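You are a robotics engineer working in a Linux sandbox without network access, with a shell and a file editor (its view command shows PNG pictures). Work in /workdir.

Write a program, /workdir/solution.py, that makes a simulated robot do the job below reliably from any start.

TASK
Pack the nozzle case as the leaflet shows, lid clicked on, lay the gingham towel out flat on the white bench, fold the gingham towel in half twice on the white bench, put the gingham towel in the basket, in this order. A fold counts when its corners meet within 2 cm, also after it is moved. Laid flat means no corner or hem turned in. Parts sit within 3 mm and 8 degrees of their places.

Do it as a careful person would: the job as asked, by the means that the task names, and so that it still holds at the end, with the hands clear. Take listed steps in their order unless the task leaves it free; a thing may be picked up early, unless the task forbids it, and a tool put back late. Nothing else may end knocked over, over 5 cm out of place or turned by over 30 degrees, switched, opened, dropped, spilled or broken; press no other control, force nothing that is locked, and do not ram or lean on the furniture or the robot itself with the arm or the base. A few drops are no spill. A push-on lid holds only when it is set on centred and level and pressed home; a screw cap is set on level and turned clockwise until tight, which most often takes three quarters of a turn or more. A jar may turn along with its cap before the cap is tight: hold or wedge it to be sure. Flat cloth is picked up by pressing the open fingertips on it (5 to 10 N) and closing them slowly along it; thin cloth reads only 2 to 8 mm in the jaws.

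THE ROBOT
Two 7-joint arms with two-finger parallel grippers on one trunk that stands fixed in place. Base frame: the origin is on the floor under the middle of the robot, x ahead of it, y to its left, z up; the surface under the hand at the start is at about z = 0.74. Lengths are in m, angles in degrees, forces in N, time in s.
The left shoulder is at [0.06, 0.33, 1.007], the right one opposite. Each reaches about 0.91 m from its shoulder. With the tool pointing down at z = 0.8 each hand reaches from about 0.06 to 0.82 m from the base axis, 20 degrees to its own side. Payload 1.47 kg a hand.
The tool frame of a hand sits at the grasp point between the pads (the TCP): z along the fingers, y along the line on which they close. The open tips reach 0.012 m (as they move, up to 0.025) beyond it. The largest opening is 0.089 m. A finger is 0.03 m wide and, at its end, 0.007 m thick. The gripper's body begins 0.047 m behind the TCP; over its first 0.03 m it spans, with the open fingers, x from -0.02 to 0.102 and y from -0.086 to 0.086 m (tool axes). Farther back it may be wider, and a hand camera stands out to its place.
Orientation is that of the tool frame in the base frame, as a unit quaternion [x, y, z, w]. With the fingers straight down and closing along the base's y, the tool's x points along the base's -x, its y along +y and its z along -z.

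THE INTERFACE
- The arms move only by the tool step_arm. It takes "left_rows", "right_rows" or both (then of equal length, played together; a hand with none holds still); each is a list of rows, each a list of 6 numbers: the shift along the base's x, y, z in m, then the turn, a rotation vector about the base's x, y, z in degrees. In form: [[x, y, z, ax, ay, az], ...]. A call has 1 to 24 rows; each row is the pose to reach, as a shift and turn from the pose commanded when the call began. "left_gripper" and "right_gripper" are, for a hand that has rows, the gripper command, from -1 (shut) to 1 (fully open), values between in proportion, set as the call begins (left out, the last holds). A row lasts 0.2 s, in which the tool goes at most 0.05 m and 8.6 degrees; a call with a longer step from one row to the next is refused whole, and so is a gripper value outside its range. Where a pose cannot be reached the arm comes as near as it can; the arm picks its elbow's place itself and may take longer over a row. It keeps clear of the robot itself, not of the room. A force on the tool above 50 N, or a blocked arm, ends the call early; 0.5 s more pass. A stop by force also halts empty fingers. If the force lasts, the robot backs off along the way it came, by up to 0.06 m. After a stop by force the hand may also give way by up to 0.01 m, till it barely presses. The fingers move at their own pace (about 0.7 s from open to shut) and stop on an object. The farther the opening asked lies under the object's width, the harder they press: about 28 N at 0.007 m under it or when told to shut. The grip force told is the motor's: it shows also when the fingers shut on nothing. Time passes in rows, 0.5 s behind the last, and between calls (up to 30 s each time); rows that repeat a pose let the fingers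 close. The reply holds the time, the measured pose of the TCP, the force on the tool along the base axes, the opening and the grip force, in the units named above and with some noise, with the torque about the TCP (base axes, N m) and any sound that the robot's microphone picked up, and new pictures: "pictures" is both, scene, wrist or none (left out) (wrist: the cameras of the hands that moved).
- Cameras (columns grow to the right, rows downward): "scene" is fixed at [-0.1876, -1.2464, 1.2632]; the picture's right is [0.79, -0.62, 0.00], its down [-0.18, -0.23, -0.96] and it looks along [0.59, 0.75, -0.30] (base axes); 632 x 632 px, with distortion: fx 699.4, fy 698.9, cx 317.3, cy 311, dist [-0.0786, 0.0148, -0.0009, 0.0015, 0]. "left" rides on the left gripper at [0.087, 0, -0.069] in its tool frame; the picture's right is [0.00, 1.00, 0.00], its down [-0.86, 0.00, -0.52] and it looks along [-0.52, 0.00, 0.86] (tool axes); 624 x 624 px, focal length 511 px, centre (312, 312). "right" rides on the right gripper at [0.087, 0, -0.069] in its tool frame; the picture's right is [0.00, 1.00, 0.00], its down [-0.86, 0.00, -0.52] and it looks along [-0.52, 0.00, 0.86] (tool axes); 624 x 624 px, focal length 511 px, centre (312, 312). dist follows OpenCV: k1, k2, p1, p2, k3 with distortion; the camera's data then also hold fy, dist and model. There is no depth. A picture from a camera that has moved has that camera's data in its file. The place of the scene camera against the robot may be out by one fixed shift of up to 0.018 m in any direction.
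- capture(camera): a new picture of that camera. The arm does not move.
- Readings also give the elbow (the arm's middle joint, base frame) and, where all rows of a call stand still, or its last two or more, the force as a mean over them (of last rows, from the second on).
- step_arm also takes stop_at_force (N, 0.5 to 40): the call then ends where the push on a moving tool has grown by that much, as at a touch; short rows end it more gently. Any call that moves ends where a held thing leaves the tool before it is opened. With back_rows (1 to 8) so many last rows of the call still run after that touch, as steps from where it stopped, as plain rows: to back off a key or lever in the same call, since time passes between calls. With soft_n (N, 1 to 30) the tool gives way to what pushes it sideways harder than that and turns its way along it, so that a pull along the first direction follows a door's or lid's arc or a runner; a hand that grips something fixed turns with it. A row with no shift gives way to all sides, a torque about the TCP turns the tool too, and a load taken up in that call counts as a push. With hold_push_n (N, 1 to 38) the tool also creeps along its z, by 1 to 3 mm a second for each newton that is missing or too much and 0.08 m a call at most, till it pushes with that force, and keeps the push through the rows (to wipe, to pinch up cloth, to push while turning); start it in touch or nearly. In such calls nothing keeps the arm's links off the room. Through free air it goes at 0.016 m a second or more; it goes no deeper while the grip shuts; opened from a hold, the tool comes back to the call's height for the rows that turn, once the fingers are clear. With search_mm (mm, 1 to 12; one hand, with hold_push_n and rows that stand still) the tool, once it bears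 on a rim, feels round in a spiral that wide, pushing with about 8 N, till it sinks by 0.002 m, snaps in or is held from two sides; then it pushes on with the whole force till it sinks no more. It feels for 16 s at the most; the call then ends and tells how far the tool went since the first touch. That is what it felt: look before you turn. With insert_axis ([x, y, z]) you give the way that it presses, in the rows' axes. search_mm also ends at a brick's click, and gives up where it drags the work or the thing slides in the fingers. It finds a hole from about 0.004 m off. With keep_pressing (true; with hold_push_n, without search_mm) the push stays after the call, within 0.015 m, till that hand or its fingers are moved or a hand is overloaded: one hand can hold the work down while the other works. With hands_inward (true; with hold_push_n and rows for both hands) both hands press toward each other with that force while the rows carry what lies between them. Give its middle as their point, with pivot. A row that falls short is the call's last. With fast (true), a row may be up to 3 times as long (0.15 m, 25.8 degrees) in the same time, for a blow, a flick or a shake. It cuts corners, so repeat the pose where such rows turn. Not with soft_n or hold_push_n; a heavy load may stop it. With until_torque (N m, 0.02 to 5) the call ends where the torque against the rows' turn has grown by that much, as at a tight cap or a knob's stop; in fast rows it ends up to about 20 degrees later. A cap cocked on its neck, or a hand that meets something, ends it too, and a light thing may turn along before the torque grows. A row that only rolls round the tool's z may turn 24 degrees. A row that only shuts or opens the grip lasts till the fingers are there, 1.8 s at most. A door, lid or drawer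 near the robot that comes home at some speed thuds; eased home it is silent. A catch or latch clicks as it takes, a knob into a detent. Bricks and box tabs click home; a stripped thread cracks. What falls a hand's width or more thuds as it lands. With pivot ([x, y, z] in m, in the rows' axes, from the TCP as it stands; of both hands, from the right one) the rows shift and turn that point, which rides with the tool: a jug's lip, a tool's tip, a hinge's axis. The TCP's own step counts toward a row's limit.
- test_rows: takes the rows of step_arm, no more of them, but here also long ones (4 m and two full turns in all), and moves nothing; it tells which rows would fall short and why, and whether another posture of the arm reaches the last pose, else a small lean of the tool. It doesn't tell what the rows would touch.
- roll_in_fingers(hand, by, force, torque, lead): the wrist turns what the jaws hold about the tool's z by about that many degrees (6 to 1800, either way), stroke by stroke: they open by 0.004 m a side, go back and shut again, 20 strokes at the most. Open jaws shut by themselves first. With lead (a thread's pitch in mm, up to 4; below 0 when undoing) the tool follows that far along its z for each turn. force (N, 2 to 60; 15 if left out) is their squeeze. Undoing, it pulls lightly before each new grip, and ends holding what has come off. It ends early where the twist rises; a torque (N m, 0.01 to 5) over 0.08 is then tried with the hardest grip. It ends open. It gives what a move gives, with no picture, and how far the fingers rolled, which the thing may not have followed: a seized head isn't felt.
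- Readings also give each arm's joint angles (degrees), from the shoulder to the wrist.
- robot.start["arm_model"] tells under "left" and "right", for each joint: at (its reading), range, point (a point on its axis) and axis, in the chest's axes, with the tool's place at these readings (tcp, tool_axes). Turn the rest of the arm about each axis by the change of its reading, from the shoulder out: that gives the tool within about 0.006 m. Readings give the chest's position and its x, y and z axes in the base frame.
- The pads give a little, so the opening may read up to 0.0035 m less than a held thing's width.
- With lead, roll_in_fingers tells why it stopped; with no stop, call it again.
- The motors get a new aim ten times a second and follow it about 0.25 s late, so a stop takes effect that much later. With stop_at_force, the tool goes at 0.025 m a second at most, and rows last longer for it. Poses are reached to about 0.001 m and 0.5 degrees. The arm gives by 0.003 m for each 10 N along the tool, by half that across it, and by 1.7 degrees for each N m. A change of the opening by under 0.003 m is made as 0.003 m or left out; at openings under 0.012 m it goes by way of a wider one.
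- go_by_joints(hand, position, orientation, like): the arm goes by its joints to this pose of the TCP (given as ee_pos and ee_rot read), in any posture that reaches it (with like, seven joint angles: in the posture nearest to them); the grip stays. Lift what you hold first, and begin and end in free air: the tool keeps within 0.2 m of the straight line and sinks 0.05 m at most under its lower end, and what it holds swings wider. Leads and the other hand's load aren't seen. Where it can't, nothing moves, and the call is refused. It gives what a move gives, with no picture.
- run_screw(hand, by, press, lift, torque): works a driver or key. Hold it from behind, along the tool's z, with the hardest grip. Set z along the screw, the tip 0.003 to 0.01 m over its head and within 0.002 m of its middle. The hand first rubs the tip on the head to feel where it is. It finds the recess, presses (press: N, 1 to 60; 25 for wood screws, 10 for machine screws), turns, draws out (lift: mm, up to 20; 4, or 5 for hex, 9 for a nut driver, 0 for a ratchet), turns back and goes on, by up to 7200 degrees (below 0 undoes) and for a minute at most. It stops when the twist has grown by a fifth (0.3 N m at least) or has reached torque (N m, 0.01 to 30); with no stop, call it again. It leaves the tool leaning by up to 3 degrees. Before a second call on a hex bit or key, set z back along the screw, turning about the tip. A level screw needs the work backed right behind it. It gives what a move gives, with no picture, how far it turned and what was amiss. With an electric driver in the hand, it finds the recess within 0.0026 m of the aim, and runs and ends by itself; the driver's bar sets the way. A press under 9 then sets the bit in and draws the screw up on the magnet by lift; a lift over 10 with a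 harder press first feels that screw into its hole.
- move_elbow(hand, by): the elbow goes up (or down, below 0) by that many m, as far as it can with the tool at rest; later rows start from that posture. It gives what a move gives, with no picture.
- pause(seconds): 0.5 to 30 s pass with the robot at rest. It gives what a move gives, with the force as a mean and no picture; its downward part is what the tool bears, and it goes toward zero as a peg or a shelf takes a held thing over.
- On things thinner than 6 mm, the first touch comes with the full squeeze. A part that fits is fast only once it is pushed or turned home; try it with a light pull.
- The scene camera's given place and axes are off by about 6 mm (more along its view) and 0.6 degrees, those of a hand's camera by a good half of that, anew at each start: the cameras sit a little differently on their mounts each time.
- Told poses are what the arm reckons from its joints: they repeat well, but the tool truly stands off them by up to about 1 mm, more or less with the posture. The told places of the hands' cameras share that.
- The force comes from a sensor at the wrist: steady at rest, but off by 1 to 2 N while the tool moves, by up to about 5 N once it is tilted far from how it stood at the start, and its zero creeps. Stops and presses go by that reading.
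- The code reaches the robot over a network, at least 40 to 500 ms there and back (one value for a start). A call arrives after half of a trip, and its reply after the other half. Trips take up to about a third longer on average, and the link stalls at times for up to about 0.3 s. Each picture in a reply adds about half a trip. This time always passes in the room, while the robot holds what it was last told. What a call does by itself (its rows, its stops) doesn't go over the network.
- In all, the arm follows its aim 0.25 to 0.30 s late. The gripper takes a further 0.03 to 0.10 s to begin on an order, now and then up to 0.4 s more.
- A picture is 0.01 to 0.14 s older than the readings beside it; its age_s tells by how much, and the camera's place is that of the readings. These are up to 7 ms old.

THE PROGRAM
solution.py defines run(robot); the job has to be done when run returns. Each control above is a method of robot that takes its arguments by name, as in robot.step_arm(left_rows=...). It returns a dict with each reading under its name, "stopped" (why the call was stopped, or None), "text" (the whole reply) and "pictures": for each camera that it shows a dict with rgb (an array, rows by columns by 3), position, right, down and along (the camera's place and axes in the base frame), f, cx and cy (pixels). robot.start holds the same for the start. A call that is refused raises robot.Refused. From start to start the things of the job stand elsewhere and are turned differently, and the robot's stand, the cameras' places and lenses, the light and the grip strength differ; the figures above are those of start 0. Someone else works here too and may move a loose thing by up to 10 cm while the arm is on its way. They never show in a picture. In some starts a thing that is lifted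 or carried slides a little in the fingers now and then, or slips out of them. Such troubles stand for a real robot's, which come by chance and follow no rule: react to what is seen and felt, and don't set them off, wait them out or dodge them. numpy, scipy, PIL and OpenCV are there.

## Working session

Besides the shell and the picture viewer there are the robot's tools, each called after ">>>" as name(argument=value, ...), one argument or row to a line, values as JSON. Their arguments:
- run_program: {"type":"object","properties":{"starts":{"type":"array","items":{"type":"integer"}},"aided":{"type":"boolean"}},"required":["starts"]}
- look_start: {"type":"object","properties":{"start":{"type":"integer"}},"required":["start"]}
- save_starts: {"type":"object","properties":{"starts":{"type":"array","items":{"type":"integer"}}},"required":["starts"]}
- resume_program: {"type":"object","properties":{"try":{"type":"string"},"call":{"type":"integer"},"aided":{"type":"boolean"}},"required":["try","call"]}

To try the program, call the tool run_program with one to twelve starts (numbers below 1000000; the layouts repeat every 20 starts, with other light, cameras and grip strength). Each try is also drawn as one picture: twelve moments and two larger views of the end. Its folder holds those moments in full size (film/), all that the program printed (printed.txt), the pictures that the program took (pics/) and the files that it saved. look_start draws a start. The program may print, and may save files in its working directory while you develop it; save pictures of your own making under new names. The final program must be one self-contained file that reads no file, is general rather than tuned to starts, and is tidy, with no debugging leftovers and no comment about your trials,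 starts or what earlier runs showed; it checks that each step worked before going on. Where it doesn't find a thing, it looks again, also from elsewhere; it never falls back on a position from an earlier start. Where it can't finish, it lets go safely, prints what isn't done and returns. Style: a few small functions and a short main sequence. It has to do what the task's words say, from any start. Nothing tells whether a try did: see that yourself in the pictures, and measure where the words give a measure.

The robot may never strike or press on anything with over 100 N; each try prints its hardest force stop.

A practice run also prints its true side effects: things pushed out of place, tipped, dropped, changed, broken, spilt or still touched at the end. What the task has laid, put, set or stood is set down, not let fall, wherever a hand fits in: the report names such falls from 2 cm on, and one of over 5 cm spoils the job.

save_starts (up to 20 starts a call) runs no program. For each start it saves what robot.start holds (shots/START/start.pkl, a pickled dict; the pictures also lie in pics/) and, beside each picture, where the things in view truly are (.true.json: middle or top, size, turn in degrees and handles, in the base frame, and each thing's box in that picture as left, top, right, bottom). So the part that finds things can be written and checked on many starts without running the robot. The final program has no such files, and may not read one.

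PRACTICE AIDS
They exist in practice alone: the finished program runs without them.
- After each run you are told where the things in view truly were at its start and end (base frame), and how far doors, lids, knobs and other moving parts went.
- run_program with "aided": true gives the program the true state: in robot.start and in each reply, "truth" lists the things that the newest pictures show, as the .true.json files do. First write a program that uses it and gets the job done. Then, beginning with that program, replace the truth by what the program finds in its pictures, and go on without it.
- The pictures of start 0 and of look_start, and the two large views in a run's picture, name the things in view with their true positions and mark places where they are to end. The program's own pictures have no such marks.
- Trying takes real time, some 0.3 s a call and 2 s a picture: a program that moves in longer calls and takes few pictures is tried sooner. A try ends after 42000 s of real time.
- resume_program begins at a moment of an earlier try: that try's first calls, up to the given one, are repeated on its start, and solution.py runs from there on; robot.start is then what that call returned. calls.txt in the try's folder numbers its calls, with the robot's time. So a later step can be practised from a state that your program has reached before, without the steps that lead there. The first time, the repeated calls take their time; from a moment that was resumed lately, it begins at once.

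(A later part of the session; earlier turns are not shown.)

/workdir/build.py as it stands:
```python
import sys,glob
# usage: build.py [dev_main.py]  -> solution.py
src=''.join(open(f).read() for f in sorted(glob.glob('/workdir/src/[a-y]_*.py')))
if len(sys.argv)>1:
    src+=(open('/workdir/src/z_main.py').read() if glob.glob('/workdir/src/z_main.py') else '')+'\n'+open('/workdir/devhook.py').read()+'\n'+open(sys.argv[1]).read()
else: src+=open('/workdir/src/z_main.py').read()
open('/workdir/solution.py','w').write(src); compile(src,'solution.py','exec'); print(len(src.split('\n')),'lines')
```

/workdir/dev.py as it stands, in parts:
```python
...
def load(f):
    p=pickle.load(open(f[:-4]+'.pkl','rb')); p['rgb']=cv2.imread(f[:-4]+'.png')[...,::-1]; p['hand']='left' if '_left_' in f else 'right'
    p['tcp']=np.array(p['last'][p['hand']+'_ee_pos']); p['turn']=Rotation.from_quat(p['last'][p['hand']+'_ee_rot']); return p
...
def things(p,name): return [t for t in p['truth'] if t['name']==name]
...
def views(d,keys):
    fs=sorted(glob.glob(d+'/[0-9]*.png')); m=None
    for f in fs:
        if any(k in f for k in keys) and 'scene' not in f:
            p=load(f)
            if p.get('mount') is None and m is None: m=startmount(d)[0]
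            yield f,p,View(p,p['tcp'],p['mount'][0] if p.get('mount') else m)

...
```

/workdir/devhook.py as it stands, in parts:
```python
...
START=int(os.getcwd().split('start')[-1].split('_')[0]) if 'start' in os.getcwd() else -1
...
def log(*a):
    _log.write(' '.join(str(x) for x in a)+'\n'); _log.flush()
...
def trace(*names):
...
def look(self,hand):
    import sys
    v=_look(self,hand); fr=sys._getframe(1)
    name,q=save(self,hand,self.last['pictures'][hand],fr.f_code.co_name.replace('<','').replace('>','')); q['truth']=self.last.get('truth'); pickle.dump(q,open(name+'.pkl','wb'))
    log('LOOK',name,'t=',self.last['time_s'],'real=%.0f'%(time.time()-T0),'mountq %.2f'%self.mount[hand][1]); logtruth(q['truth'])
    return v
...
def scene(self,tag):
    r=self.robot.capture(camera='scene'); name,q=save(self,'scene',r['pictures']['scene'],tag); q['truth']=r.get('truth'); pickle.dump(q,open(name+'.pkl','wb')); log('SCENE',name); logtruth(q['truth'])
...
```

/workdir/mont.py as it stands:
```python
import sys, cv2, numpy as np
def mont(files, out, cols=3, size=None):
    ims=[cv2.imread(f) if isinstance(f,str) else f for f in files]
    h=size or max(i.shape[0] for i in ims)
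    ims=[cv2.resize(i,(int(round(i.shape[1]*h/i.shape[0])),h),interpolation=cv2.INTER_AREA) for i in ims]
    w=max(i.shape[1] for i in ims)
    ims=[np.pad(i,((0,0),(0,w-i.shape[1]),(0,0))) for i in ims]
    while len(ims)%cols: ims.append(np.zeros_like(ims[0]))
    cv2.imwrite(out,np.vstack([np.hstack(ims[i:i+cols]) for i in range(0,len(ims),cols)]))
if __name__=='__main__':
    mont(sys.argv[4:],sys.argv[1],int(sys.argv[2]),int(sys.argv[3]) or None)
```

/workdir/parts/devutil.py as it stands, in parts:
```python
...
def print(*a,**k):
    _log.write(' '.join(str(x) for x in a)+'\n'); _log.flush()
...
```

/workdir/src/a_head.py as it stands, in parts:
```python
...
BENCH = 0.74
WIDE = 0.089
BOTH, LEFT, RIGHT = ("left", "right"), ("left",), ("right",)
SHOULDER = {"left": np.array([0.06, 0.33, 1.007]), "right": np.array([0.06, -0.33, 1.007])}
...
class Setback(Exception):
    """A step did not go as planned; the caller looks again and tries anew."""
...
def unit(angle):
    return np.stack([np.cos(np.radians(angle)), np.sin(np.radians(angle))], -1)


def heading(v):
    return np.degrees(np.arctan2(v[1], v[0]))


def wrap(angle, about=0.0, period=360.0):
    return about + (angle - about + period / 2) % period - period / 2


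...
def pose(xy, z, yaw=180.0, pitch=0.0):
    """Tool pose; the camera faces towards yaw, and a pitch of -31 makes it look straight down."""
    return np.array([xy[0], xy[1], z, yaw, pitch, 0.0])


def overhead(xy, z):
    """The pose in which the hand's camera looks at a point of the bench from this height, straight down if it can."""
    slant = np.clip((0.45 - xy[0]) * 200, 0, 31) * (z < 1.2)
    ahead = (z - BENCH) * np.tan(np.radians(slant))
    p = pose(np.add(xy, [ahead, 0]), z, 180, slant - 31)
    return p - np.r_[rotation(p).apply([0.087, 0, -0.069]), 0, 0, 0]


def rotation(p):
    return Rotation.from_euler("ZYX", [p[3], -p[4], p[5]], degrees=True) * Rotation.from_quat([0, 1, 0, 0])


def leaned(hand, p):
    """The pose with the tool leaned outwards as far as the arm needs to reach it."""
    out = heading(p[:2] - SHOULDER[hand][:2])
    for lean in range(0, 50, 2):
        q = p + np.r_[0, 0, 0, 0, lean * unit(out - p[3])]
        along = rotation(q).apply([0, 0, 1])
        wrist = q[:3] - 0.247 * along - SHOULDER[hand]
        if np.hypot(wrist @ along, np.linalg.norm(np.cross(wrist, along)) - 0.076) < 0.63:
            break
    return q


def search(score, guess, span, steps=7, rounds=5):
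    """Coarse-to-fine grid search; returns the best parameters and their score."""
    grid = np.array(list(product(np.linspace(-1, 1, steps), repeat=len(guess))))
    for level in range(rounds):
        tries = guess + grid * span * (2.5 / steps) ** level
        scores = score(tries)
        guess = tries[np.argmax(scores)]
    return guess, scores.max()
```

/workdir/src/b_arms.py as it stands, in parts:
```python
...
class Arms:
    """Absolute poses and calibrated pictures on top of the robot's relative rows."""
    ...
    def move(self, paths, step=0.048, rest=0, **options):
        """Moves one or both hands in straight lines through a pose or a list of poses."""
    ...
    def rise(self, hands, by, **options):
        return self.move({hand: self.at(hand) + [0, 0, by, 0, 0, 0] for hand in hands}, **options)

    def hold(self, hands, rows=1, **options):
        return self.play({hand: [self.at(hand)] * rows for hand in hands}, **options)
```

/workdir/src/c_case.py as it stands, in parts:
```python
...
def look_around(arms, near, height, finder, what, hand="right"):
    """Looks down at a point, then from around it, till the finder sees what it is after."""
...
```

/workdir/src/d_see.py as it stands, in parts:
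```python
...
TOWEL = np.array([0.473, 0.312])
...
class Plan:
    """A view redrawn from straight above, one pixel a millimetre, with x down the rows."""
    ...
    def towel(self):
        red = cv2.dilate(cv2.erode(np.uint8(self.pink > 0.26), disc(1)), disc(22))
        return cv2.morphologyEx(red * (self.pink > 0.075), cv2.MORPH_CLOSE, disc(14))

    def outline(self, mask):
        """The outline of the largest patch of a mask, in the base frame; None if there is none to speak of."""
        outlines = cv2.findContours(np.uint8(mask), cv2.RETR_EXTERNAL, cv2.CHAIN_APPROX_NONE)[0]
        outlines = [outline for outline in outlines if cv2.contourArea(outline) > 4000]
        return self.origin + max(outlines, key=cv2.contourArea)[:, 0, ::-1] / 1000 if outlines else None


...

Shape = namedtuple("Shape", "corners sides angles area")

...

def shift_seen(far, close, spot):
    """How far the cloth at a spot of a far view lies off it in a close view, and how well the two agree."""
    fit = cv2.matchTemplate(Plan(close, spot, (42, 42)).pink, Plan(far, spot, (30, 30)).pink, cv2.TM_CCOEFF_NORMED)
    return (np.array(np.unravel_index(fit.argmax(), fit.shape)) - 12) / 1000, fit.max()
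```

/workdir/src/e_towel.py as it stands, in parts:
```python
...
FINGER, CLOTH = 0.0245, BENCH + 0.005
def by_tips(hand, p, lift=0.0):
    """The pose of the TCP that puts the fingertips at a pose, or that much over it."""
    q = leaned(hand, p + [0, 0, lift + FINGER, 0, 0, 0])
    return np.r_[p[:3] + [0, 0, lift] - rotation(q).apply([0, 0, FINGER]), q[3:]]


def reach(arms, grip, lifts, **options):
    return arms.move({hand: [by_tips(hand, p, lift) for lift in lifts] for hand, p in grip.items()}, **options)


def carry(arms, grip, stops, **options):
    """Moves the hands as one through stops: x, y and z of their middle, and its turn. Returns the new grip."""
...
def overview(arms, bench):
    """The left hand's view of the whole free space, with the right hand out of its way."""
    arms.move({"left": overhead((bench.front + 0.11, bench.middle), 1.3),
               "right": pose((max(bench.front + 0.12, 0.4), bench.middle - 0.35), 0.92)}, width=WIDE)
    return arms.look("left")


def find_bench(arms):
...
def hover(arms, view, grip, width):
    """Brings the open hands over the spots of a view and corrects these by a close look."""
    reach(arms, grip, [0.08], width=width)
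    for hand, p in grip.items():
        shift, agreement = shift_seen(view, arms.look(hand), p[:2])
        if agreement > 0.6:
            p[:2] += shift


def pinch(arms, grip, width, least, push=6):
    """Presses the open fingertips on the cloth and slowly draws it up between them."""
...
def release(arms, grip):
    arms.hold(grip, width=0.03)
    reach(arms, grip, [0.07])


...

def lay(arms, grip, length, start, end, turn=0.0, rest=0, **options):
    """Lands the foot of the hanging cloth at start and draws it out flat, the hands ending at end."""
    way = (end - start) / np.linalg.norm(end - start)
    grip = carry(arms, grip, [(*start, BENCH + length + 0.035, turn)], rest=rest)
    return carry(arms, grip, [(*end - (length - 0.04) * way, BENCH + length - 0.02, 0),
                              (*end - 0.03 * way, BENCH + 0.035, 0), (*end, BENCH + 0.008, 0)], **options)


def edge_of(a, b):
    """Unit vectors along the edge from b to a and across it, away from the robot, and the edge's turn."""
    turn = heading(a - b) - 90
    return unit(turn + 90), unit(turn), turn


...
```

View /workdir/v/a.png

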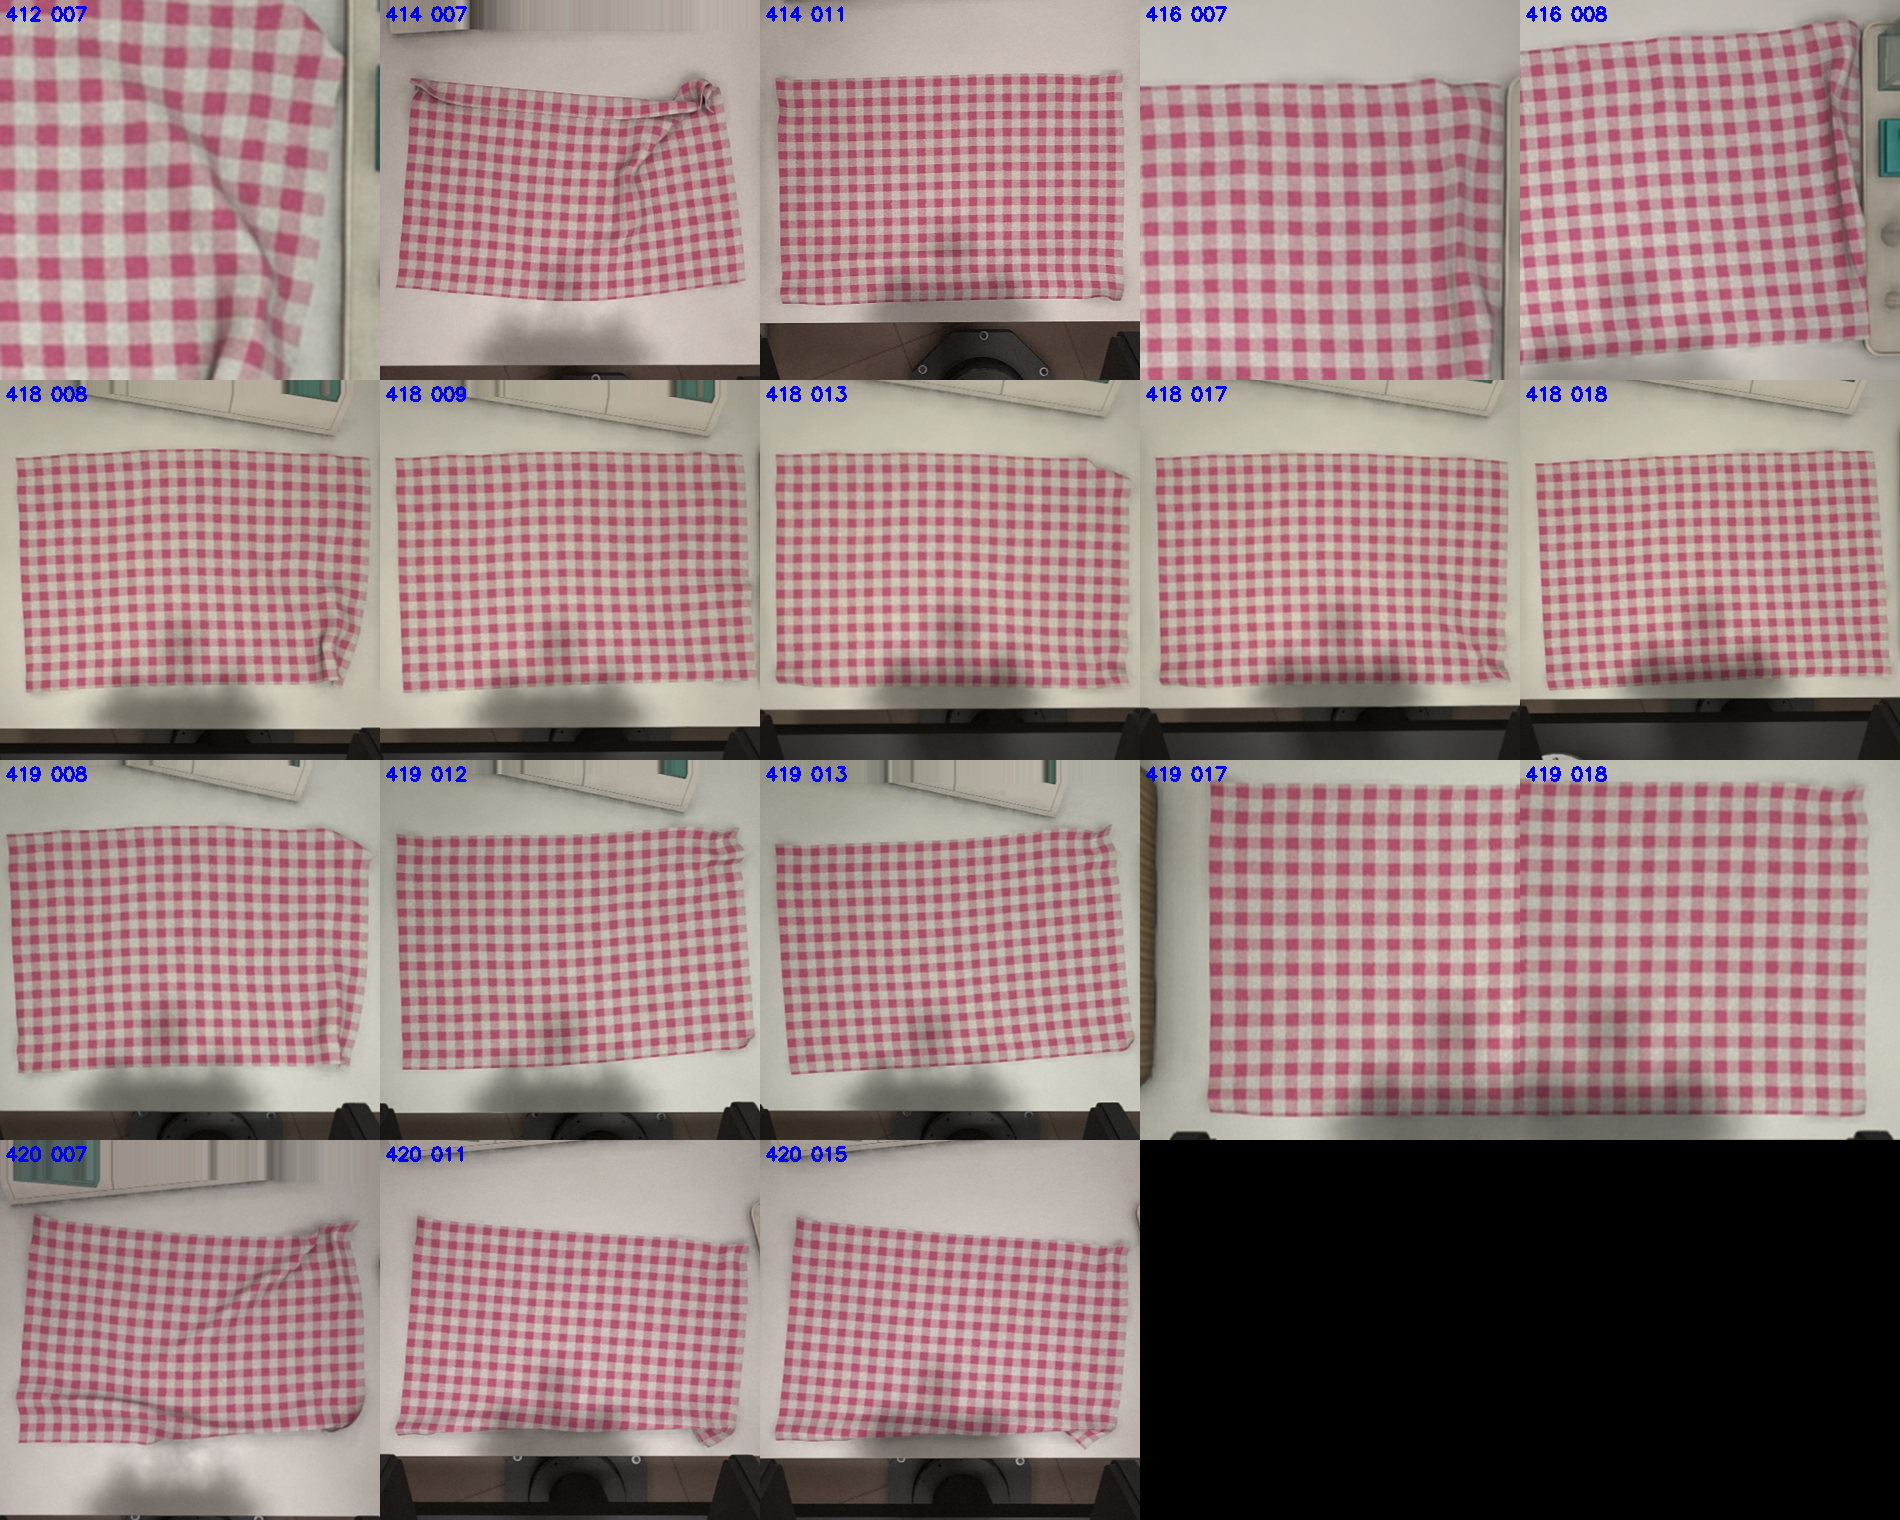

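```bash
cd /workdir
cat > t_see6.py <<'E'
from dev import *
import glob
for d in sorted(glob.glob('runs/014_start*')):
    for f,p,v in views(d,['overview']):
        T=things(p,'gingham towel')
        if not T or T[0]['lies_open']<0.8: continue
        C=np.array(T[0]['own_corners']); plan=Plan(v); o=plan.outline(plan.towel())
        turn=wrap(cv2.minAreaRect(np.float32(o))[2],period=90); dirs=turn+np.array([135,225,315,45])
        idx=np.argmax(o@unit(dirs).T,0); cs=o[idx]; out=[]; tr=[]
        for c,a in zip(cs,dirs):
            near=o[np.linalg.norm(o-c,axis=1)<0.06]
            h=(near@unit(a+np.array([-45,45])).T).max(0); ideal=h@unit(a+np.array([-45,45]))
            out.append((ideal-c)@unit(a)*1000)
            k=np.argmin(np.linalg.norm(C[:,:2]-ideal,axis=1)); tr.append('%2.0f/%-2.0f'%((ideal-C[k,:2])@unit(a)*1000,(C[k,2]-.741)*1000))
        s=np.sort(cv2.minAreaRect(np.float32(o))[1])*1000
        print(f[14:21],np.round(out).astype(int),*tr,np.round(s).astype(int),np.round(np.linalg.norm(np.roll(cs,-1,0)-cs,axis=1)*1000).astype(int),T[0]['lies_open'])
E
python3 t_see6.py
```

```text
412/007 [ 4 14 32  2]  3/0  10/3  73/1   2/0  [318 472] [410 299 413 310] 0.92
414/007 [ 4  9 16  2]  4/0   8/2  54/21 17/26 [300 470] [469 261 414 282] 0.82
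414/011 [6 3 4 2]  6/0  10/17 -1/0   5/12 [315 477] [463 307 474 310] 0.98
416/007 [ 4 12  8  2] -0/0  47/0   7/0   2/0  [319 460] [426 305 456 310] 0.93
416/008 [5 4 4 2]  1/0  40/0  10/2   2/0  [318 446] [426 311 441 313] 0.9
417/006 [ 3 16  6  1]  1/0  15/2   4/0   4/12 [324 451] [453 262 406 312] 0.86
417/010 [ 4 11  6  2]  2/0   6/0   2/0   5/13 [316 478] [475 292 472 310] 1.0
417/011 [2 5 5 2]  0/0   4/0   3/0   5/13 [319 476] [468 314 458 315] 0.99
418/008 [ 3 15  9  3]  1/0   8/0   7/0   3/0  [319 470] [417 301 466 311] 0.95
418/009 [2 4 8 3]  0/0  -3/1   6/0   2/0  [317 476] [471 298 463 313] 0.98
418/013 [ 7  6 25  3]  6/1   3/13 41/0   3/0  [315 476] [471 275 467 301] 0.97
418/017 [6 6 8 2]  6/1   7/24  5/0   2/0  [314 474] [468 289 470 305] 0.97
418/018 [4 2 8 3]  3/0  -1/6   6/0   2/0  [316 479] [472 307 462 310] 0.98
419/008 [ 4 14 24  2]  6/0   4/2  37/0   3/2  [318 471] [430 282 459 310] 0.95
419/012 [ 2 13 11  3]  5/0  18/14  2/6  11/16 [318 476] [463 289 455 314] 0.97
419/013 [ 4 10  7  3]  6/0  13/13 -2/8  11/16 [317 479] [464 302 457 315] 0.98
419/017 [ 6 11  7  3] 10/0  10/12 -2/4  11/16 [316 478] [460 307 468 310] 1.0
419/018 [3 5 8 2]  6/0   3/11 -2/5  10/16 [319 479] [474 302 465 317] 0.99
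420/007 [ 5 20  3  5]  1/0  40/33 11/22  5/18 [311 472] [450 271 436 310] 0.85
420/011 [ 4 19  6  3]  1/0  41/24  5/6   2/17 [311 482] [472 266 468 309] 0.9
420/015 [ 4 24  6  3]  0/0  35/0   6/6   2/16 [315 481] [470 259 465 313] 0.9
```

```bash
cd /workdir && python3 - <<'E'
import pickle,numpy as np,glob,re
L=pickle.load(open('layouts.pkl','rb'))
print(type(L), (list(L[0].keys()) if isinstance(L[0],dict) else L[0]))
for k in range(20):
    l=L[k]; 
    print(k,{n:(np.round(v['centre'][:2],3).tolist(),round(v.get('yaw',0))) for n,v in l.items() if any(w in n for w in ('basket','towel','leaflet','bench')) and 'centre' in v} if isinstance(l,dict) else '')
E
grep -h BENCH runs/014*/log.txt runs/013*/log.txt | sed 's/np.float64//g' | cut -c1-70
```

```text
<class 'dict'> ['front', 'tray', 'basket', 'by', 'B', 'all']
BENCH Bench(front=(0.3466280104890641), middle=(0.011146339719364406))
BENCH Bench(front=(0.19471179501219324), middle=(-0.015464082102575827
BENCH Bench(front=(0.3955878944272977), middle=(0.09434795661960829))
BENCH Bench(front=(0.24494188593583296), middle=(0.09644233127695856))
BENCH Bench(front=(0.34730074220107454), middle=(-0.0366358842762155))
BENCH Bench(front=(0.29719610566224663), middle=(0.07629486526101203))
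BENCH Bench(front=(0.1978931846636374), middle=(0.1332261847856653))
BENCH Bench(front=(0.2454925275815424), middle=(0.10437505168095565))
BENCH Bench(front=(0.24397428547906183), middle=(0.056712252015889364)
BENCH Bench(front=(0.29876700292924097), middle=(0.05022642051688003))
BENCH Bench(front=(0.2937553643251791), middle=(-0.0007926399472260592
BENCH Bench(front=(0.2470362649562757), middle=(-0.002385880529930662)
BENCH Bench(front=(0.24871942475708733), middle=(0.1712123200312452))
BENCH Bench(front=(0.19415627350251488), middle=(-0.015670889872732796
BENCH Bench(front=(0.3955878944272977), middle=(0.09434795661960829))
BENCH Bench(front=(0.3482319311456904), middle=(-0.03709360424382718))
BENCH Bench(front=(0.19758308218735712), middle=(0.13329656608758195))Traceback (most recent call last):
  File "<stdin>", line 6, in <module>
TypeError: argument of type 'numpy.float64' is not iterable
```

```bash
cd /workdir && python3 - <<'E'
import re
p='src/a_head.py'; s=open(p).read()
old=s[s.index('def leaned('):s.index('def search(')]
new='''def leaned(hand, p):
    """The pose with the tool leaned as far as the arm needs to reach out to it, or to stay unfolded near its base."""
    out = p[:2] - SHOULDER[hand][:2]
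    for lean in np.arange(0, 50, 2) * np.sign(np.linalg.norm(out) - 0.3):
        q = p + np.r_[0, 0, 0, 0, lean * unit(heading(out) - p[3])]
        along = rotation(q).apply([0, 0, 1])
        wrist = q[:3] - 0.247 * along - SHOULDER[hand]
        stretch = np.hypot(wrist @ along, np.linalg.norm(np.cross(wrist, along)) - 0.076)
        if stretch < 0.63 and (p[2] < 0.9 or np.linalg.norm(wrist[:2]) > 0.26):
            break
    return q


'''
open(p,'w').write(s.replace(old,new))
p='src/d_see.py'; s=open(p).read()
old=s[s.index('Shape = namedtuple'):s.index('def shift_seen(')]
new='''Shape = namedtuple("Shape", "corners sides blunt area")


def towel_shape(view, z=BENCH + 0.002):
    """The towel's corners (near left, near right, far right, far left), the sides after them and how blunt they are."""
    plan = Plan(view, z=z)
    outline = plan.outline(plan.towel())
    if outline is None:
        return None
    outwards = wrap(cv2.minAreaRect(np.float32(outline))[2], period=90) + np.array([135, 225, 315, 45])
    corners = outline[np.argmax(outline @ unit(outwards).T, 0)]
    blunt = []
    for corner, outward in zip(corners, outwards):
        around = outline[np.linalg.norm(outline - corner, axis=1) < 0.06] - corner
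        blunt.append((around @ unit(outward + np.array([-45, 45])).T).max(0).sum() / np.sqrt(2))
    sides = np.linalg.norm(np.roll(corners, -1, 0) - corners, axis=1)
    return Shape(corners, sides, np.array(blunt), cv2.contourArea(np.float32(outline)) / TOWEL.prod())


'''
open(p,'w').write(s.replace(old,new))
p='src/e_towel.py'; s=open(p).read()
s=s.replace("if agreement > 0.6:","if agreement > 0.78:")
old=s[s.index('def lay('):s.index('def edge_of(')]
new='''def lay(arms, grip, length, end, way, turn=0.0, low=0.008):
    """Lands the foot of the hanging cloth and draws it out flat along a way, the hands ending at end."""
    grip = carry(arms, grip, [(*end - (length + 0.06) * way, BENCH + length + 0.03, turn)], rest=2)
    stops = [(length - 0.01, length - 0.015), (0.03, low + 0.027), (0, low)]
    return carry(arms, grip, [(*end - back * way, BENCH + up, 0) for back, up in stops], step=0.045)


def unpinch(arms, grip):
    """Presses the held cloth down and draws it flat again with the opening fingers."""
    arms.hold(grip, rows=3, hold_push_n=4)
    for width in (0.016, 0.028, 0.04, 0.05):
        arms.hold(grip, hold_push_n=4, width=width)
    reach(arms, grip, [0.07])


'''
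open(p,'w').write(s.replace(old,new))
E
cat > m_cloth2.py <<'E'
trace('free_bench','find_basket','shift_seen')
INSET=0.031; X=np.array([1.0,0]); Y=np.array([0,1.0])
def state(arms,bench,tag):
    view=overview(arms,bench); s=towel_shape(view)
    log('STATE',tag,np.round(s.sides*1000).astype(int).tolist(),np.round(s.blunt*1000).astype(int).tolist(),'%.3f'%s.area); return view,s
def truth(arms,tag):
    scene(arms,tag); return np.array(pickle.load(open(f'{_n[0]:03d}_scene_{tag}.pkl','rb'))['truth'][[t['name'] for t in pickle.load(open(f'{_n[0]:03d}_scene_{tag}.pkl','rb'))['truth']].index('gingham towel')]['own_corners'])
def hem_grip(corners,side):
    along,across,turn=edge_of(*corners)
    return {h:pose(c+side*INSET*across-k*0.016*along,CLOTH,180-90*k+turn) for h,c,k in zip(BOTH,corners,(1,-1))}
def hem(s,side): return s.corners[[0,1] if side>0 else [3,2]]
def take(arms,bench,view,s,make,width=0.045):
    for k in range(3):
        grip=make(s)
        try:
            if s.area>0.23 or len(grip)==1: hover(arms,view,grip,width)
            else: reach(arms,grip,[0.08],width=width)
            pinch(arms,grip,width,0.001); return grip
        except Setback as e:
            log('MISS',e); release(arms,grip); view,s=state(arms,bench,'miss')
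    raise Setback('missed thrice')
def spread(arms,bench,view,s,side,flip):
    f,m=bench; rough=s.area<0.6
    def make(s):
        if not rough: return hem_grip(hem(s,side),side)
        mid=s.corners.mean(0); return {h:pose(c+0.014*(mid-c)/np.linalg.norm(mid-c),CLOTH,180) for h,c in zip(BOTH,s.corners)}
    grip=take(arms,bench,view,s,make,0.04 if rough else 0.045)
    gap=np.linalg.norm(grip['left'][:2]-grip['right'][:2])-0.02
    high={h:pose((f+0.22,m+0.025*rough+k*gap/2),1.085 if rough else 1.05,round(grip[h][3]/90)*90) for h,k in zip(BOTH,(1,-1))}
    arms.move({h:[by_tips(h,grip[h],0.05),by_tips(h,high[h])] for h in BOTH})
    grip=stretch(arms,high); log('GAP %.0f'%((grip['left'][1]-grip['right'][1])*1000))
    way=side if flip else -side; near=np.clip(0.36,f+0.02,f+0.05); ins=0.01 if rough else INSET+0.016*flip
    grip=lay(arms,grip,0.3 if rough else 0.265,np.array([near+ins if way<0 else near+0.312-ins,m+0.025*rough]),way*X)
    release(arms,grip) if flip or rough else unpinch(arms,grip)
    return -way
def good(s,side):
    k=[0,1] if side>0 else [2,3]
    return s.blunt[k].max()<0.013 and s.sides[k[0]]>0.45
def flatten(arms,bench,v):
    view,s=state(arms,bench,'start'); side,flip=1,v%4!=3
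    for k in range(5):
        held=spread(arms,bench,view,s,side,flip); view,s=state(arms,bench,f'spread{k}{"nf"[int(flip)]}{side}')
        if not good(s,-held): side,flip=held,True
        elif flip or not good(s,held) or s.area<0.97 or s.sides[[1,3]].min()<0.29: side,flip=-held,False
        else: break
    return view,s,held
def fold1(arms,bench,view,s,side):
    f,m=bench; grip=take(arms,bench,view,s,lambda s:hem_grip(hem(s,side),side)); C0=truth(arms,'pinched1')
    c=np.mean(list(grip.values()),0)[:2]; turn=edge_of(grip['left'][:2],grip['right'][:2])[2]
    free=np.argsort(-np.abs(C0[:,0]-c[0]))[:2]; free=free[np.argsort(-C0[free,1])]
    x=np.clip(0.36,f+0.06,f+0.15)+(0.156+0.02)*(side<0); L=0.265
    at=lambda d,h,t=0:(x+side*d,m,BENCH+h,t)
    grip=carry(arms,grip,[(*c,CLOTH+0.03,0),(*c+0.05*side*X,BENCH+L,0),at(-0.065,L+0.03,-turn)],rest=2)
    grip=carry(arms,grip,[at(0.005,L-0.015),at(0.175,0.125)],step=0.045,rest=1)
    grip=carry(arms,grip,[at(0.13,0.105),at(0.085,0.065)],step=0.03)
    for h in BOTH: arms.look(h)
    C=truth(arms,'over1'); log('FREE',(C[free]*1000).round().tolist())
    grip=hem_grip(C[free,:2],side); reach(arms,grip,[0.03,0.005],step=0.02); unpinch(arms,grip)
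def iron(arms,s,side):
    a,b=hem(s,side); along,across,turn=edge_of(a,b); c=(a+b)/2+side*0.008*across
    grip={h:pose(c+k*0.065*along,CLOTH+0.003,180-90*k+turn) for h,k in zip(BOTH,(1,-1))}
    arms.move({h:by_tips(h,grip[h]+[0,0.1*k,0,0,0,0],0.1) for h,k in zip(BOTH,(1,-1))},width=0)
    reach(arms,grip,[0.05,0]); arms.hold(BOTH,rows=4,hold_push_n=3)
    arms.move({h:arms.at(h)+np.r_[0.15*k*along,0,0,0,0] for h,k in zip(BOTH,(1,-1))},step=0.015,hold_push_n=3); arms.rise(BOTH,0.06)
def end_grip(s,k,off=0.0):
    near,far=s.corners[[0,3] if k>0 else [1,2]]; t=heading(far-near)
    return {'left':pose((near+far)/2-k*INSET*unit(t+90)+off*unit(t),CLOTH+0.004,180+t)}
def close_look(arms,xy,tag):
    arms.move({'left':pose(xy+[0.02,0],0.87)},width=WIDE); arms.look('left'); truth(arms,tag)
def fold2(arms,bench,view,s,hemside,drape):
    f,m=bench; k=1 if drape else -1
    grip=take(arms,bench,view,s,lambda s:end_grip(s,k)); C0=truth(arms,'pinched2'); c=grip['left'][:2]; t=grip['left'][3]-180
    free=np.argsort(-np.abs(C0[:,1]-c[1]))[:2]; half=np.linalg.norm(s.corners[[0,1]].mean(0)-s.corners[[2,3]].mean(0))/2
    if drape:
        L=0.426; y=m+0.13; at=lambda d,h,t=0:(c[0],y-d,BENCH+h,t)
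        grip=carry(arms,grip,[(*c,CLOTH+0.03,0),at(0,L+0.03,-t),at(-0.065,L+0.03,-t)],rest=2); truth(arms,'hang2')
        grip=carry(arms,grip,[at(0.005,L-0.015),at(0.26,0.2)],step=0.045,rest=1)
        grip=carry(arms,grip,[at(0.18,0.16),at(0.1,0.075)],step=0.03); t=0; ins=INSET
    else:
        at=lambda d,h:(*c+d*unit(t+90),BENCH+h,0)
        grip=carry(arms,grip,[at(0,0.04),at(0.02,0.15),at(0.075,0.18),at(0.16,0.145),at(0.21,0.08)],step=0.035); ins=0.047
    arms.look('left'); C=truth(arms,'over2'); log('FREE',(C[free]*1000).round().tolist()); b=C[free,:2].mean(0)+hemside*half*unit(t)
    grip={'left':pose(b-ins*unit(t+90),CLOTH+0.004,180+t)}
    if drape:
        reach(arms,grip,[0.03,0.005],step=0.02); unpinch(arms,grip); return
    p=grip['left']+[0,0,0.009,0,0,38]
    arms.move({'left':[by_tips('left',p,0.035),by_tips('left',p)]},step=0.02); truth(arms,'down2')
    arms.hold(LEFT,width=0.018); arms.move({'left':by_tips('left',p+np.r_[0.035*unit(t+90),0.045,0,0,0])},step=0.02)
    close_look(arms,b,'flap')
    at=lambda d,h:by_tips('left',pose(b+d*unit(t+90),BENCH+h,180+t))
    arms.move({'left':[at(-0.09,0.06),at(-0.09,0.012)]},width=0); arms.move({'left':[at(-0.005,0.01),at(-0.005,0.03),at(-0.025,0.03),at(-0.025,0.008)]},step=0.015)
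    arms.hold(LEFT,rows=4,hold_push_n=4); arms.rise(LEFT,0.06); close_look(arms,b,'swept')
def to_basket(arms,bench,view,s,B,off):
    grip=take(arms,bench,view,s,lambda s:end_grip(s,1,off)); c=grip['left'][:2]; t=grip['left'][3]-180; truth(arms,'pinched3')
    u=unit(B[2]); b=B[:2]+off*unit(B[2]+90)
    grip=carry(arms,grip,[(*c,CLOTH+0.03,0),(*c-0.05*unit(t+90),BENCH+0.2,0),(*c-0.05*unit(t+90),1.02,0),(*b+0.1*u,1.02,90+B[2]-t)],step=0.035); truth(arms,'hang3')
    grip=carry(arms,grip,[(*b+0.135*u,0.96,0)],rest=2)
    grip=carry(arms,grip,[(*b+0.1*u,0.925,0),(*b-0.06*u,0.785,0),(*b-0.087*u,0.759,0)],step=0.035); truth(arms,'in'); unpinch(arms,grip)
    arms.move({'left':overhead((max(B[0],0.46),B[1]),1.15)},width=WIDE); arms.look('left'); log('STATE basket')
def body(arms):
    v=START%100%20
    bench=find_bench(arms); log('BENCH',bench); f,m=bench
    view,s,held=flatten(arms,bench,v)
    fold1(arms,bench,view,s,-held); view,s=state(arms,bench,'fold1')
    if v%2: iron(arms,s,held); view,s=state(arms,bench,'fold1iron')
    fold2(arms,bench,view,s,-held,v//2%2==1); view,s=state(arms,bench,'fold2')
    B=look_around(arms,(f+0.17,m+0.39),0.52,find_basket,'basket','left')[0]
    to_basket(arms,bench,view,s,B,0.025*held*(v>=12))
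def run(robot):
    arms=Arms(robot); log(arms.mount)
    try: body(arms); print('done',arms.last['time_s'])
    except Setback as e:
        log('SETBACK',e); print('setback',str(e)[:80]); scene(arms,'setback')
E
python3 build.py m_cloth2.py; python3 - <<'E'
exec(open('/workdir/dev.py').read())
for p in ([0.19,0.3,1.08,180,0,0],[0.19,0.2,1.08,90,0,0],[0.19,-0.2,1.08,270,0,0],[0.74,0.3,1.08,90,0,0]):
    h='left' if p[1]>0 else 'right'; q=by_tips(h,np.array(p,float)); print(q,rotation(q).apply([0,0,1]))
print(rotation(np.array([0,0,0,180,0,38.])).apply([0,0,1]))
E
```

```text
835 lines
[  0.2    0.3    1.1  180.    31.18  -7.2 ] [-0.51  0.13 -0.85]
[ 0.2   0.19  1.1  90.   14.14 14.14] [-0.24  0.24 -0.94]
[  0.2   -0.19   1.1  270.    14.14 -14.14] [-0.24 -0.24 -0.94]
[  0.73   0.3    1.1   90.    -0.71 -15.98] [ 0.28 -0.01 -0.96]
[-0.   -0.62 -0.79]
```

```bash
cd /workdir && sed -i 's/bench.middle - 0.35), 0.92)/bench.middle - 0.46), 0.92)/' src/e_towel.py && python3 build.py m_cloth2.py
```

```text
835 lines
```

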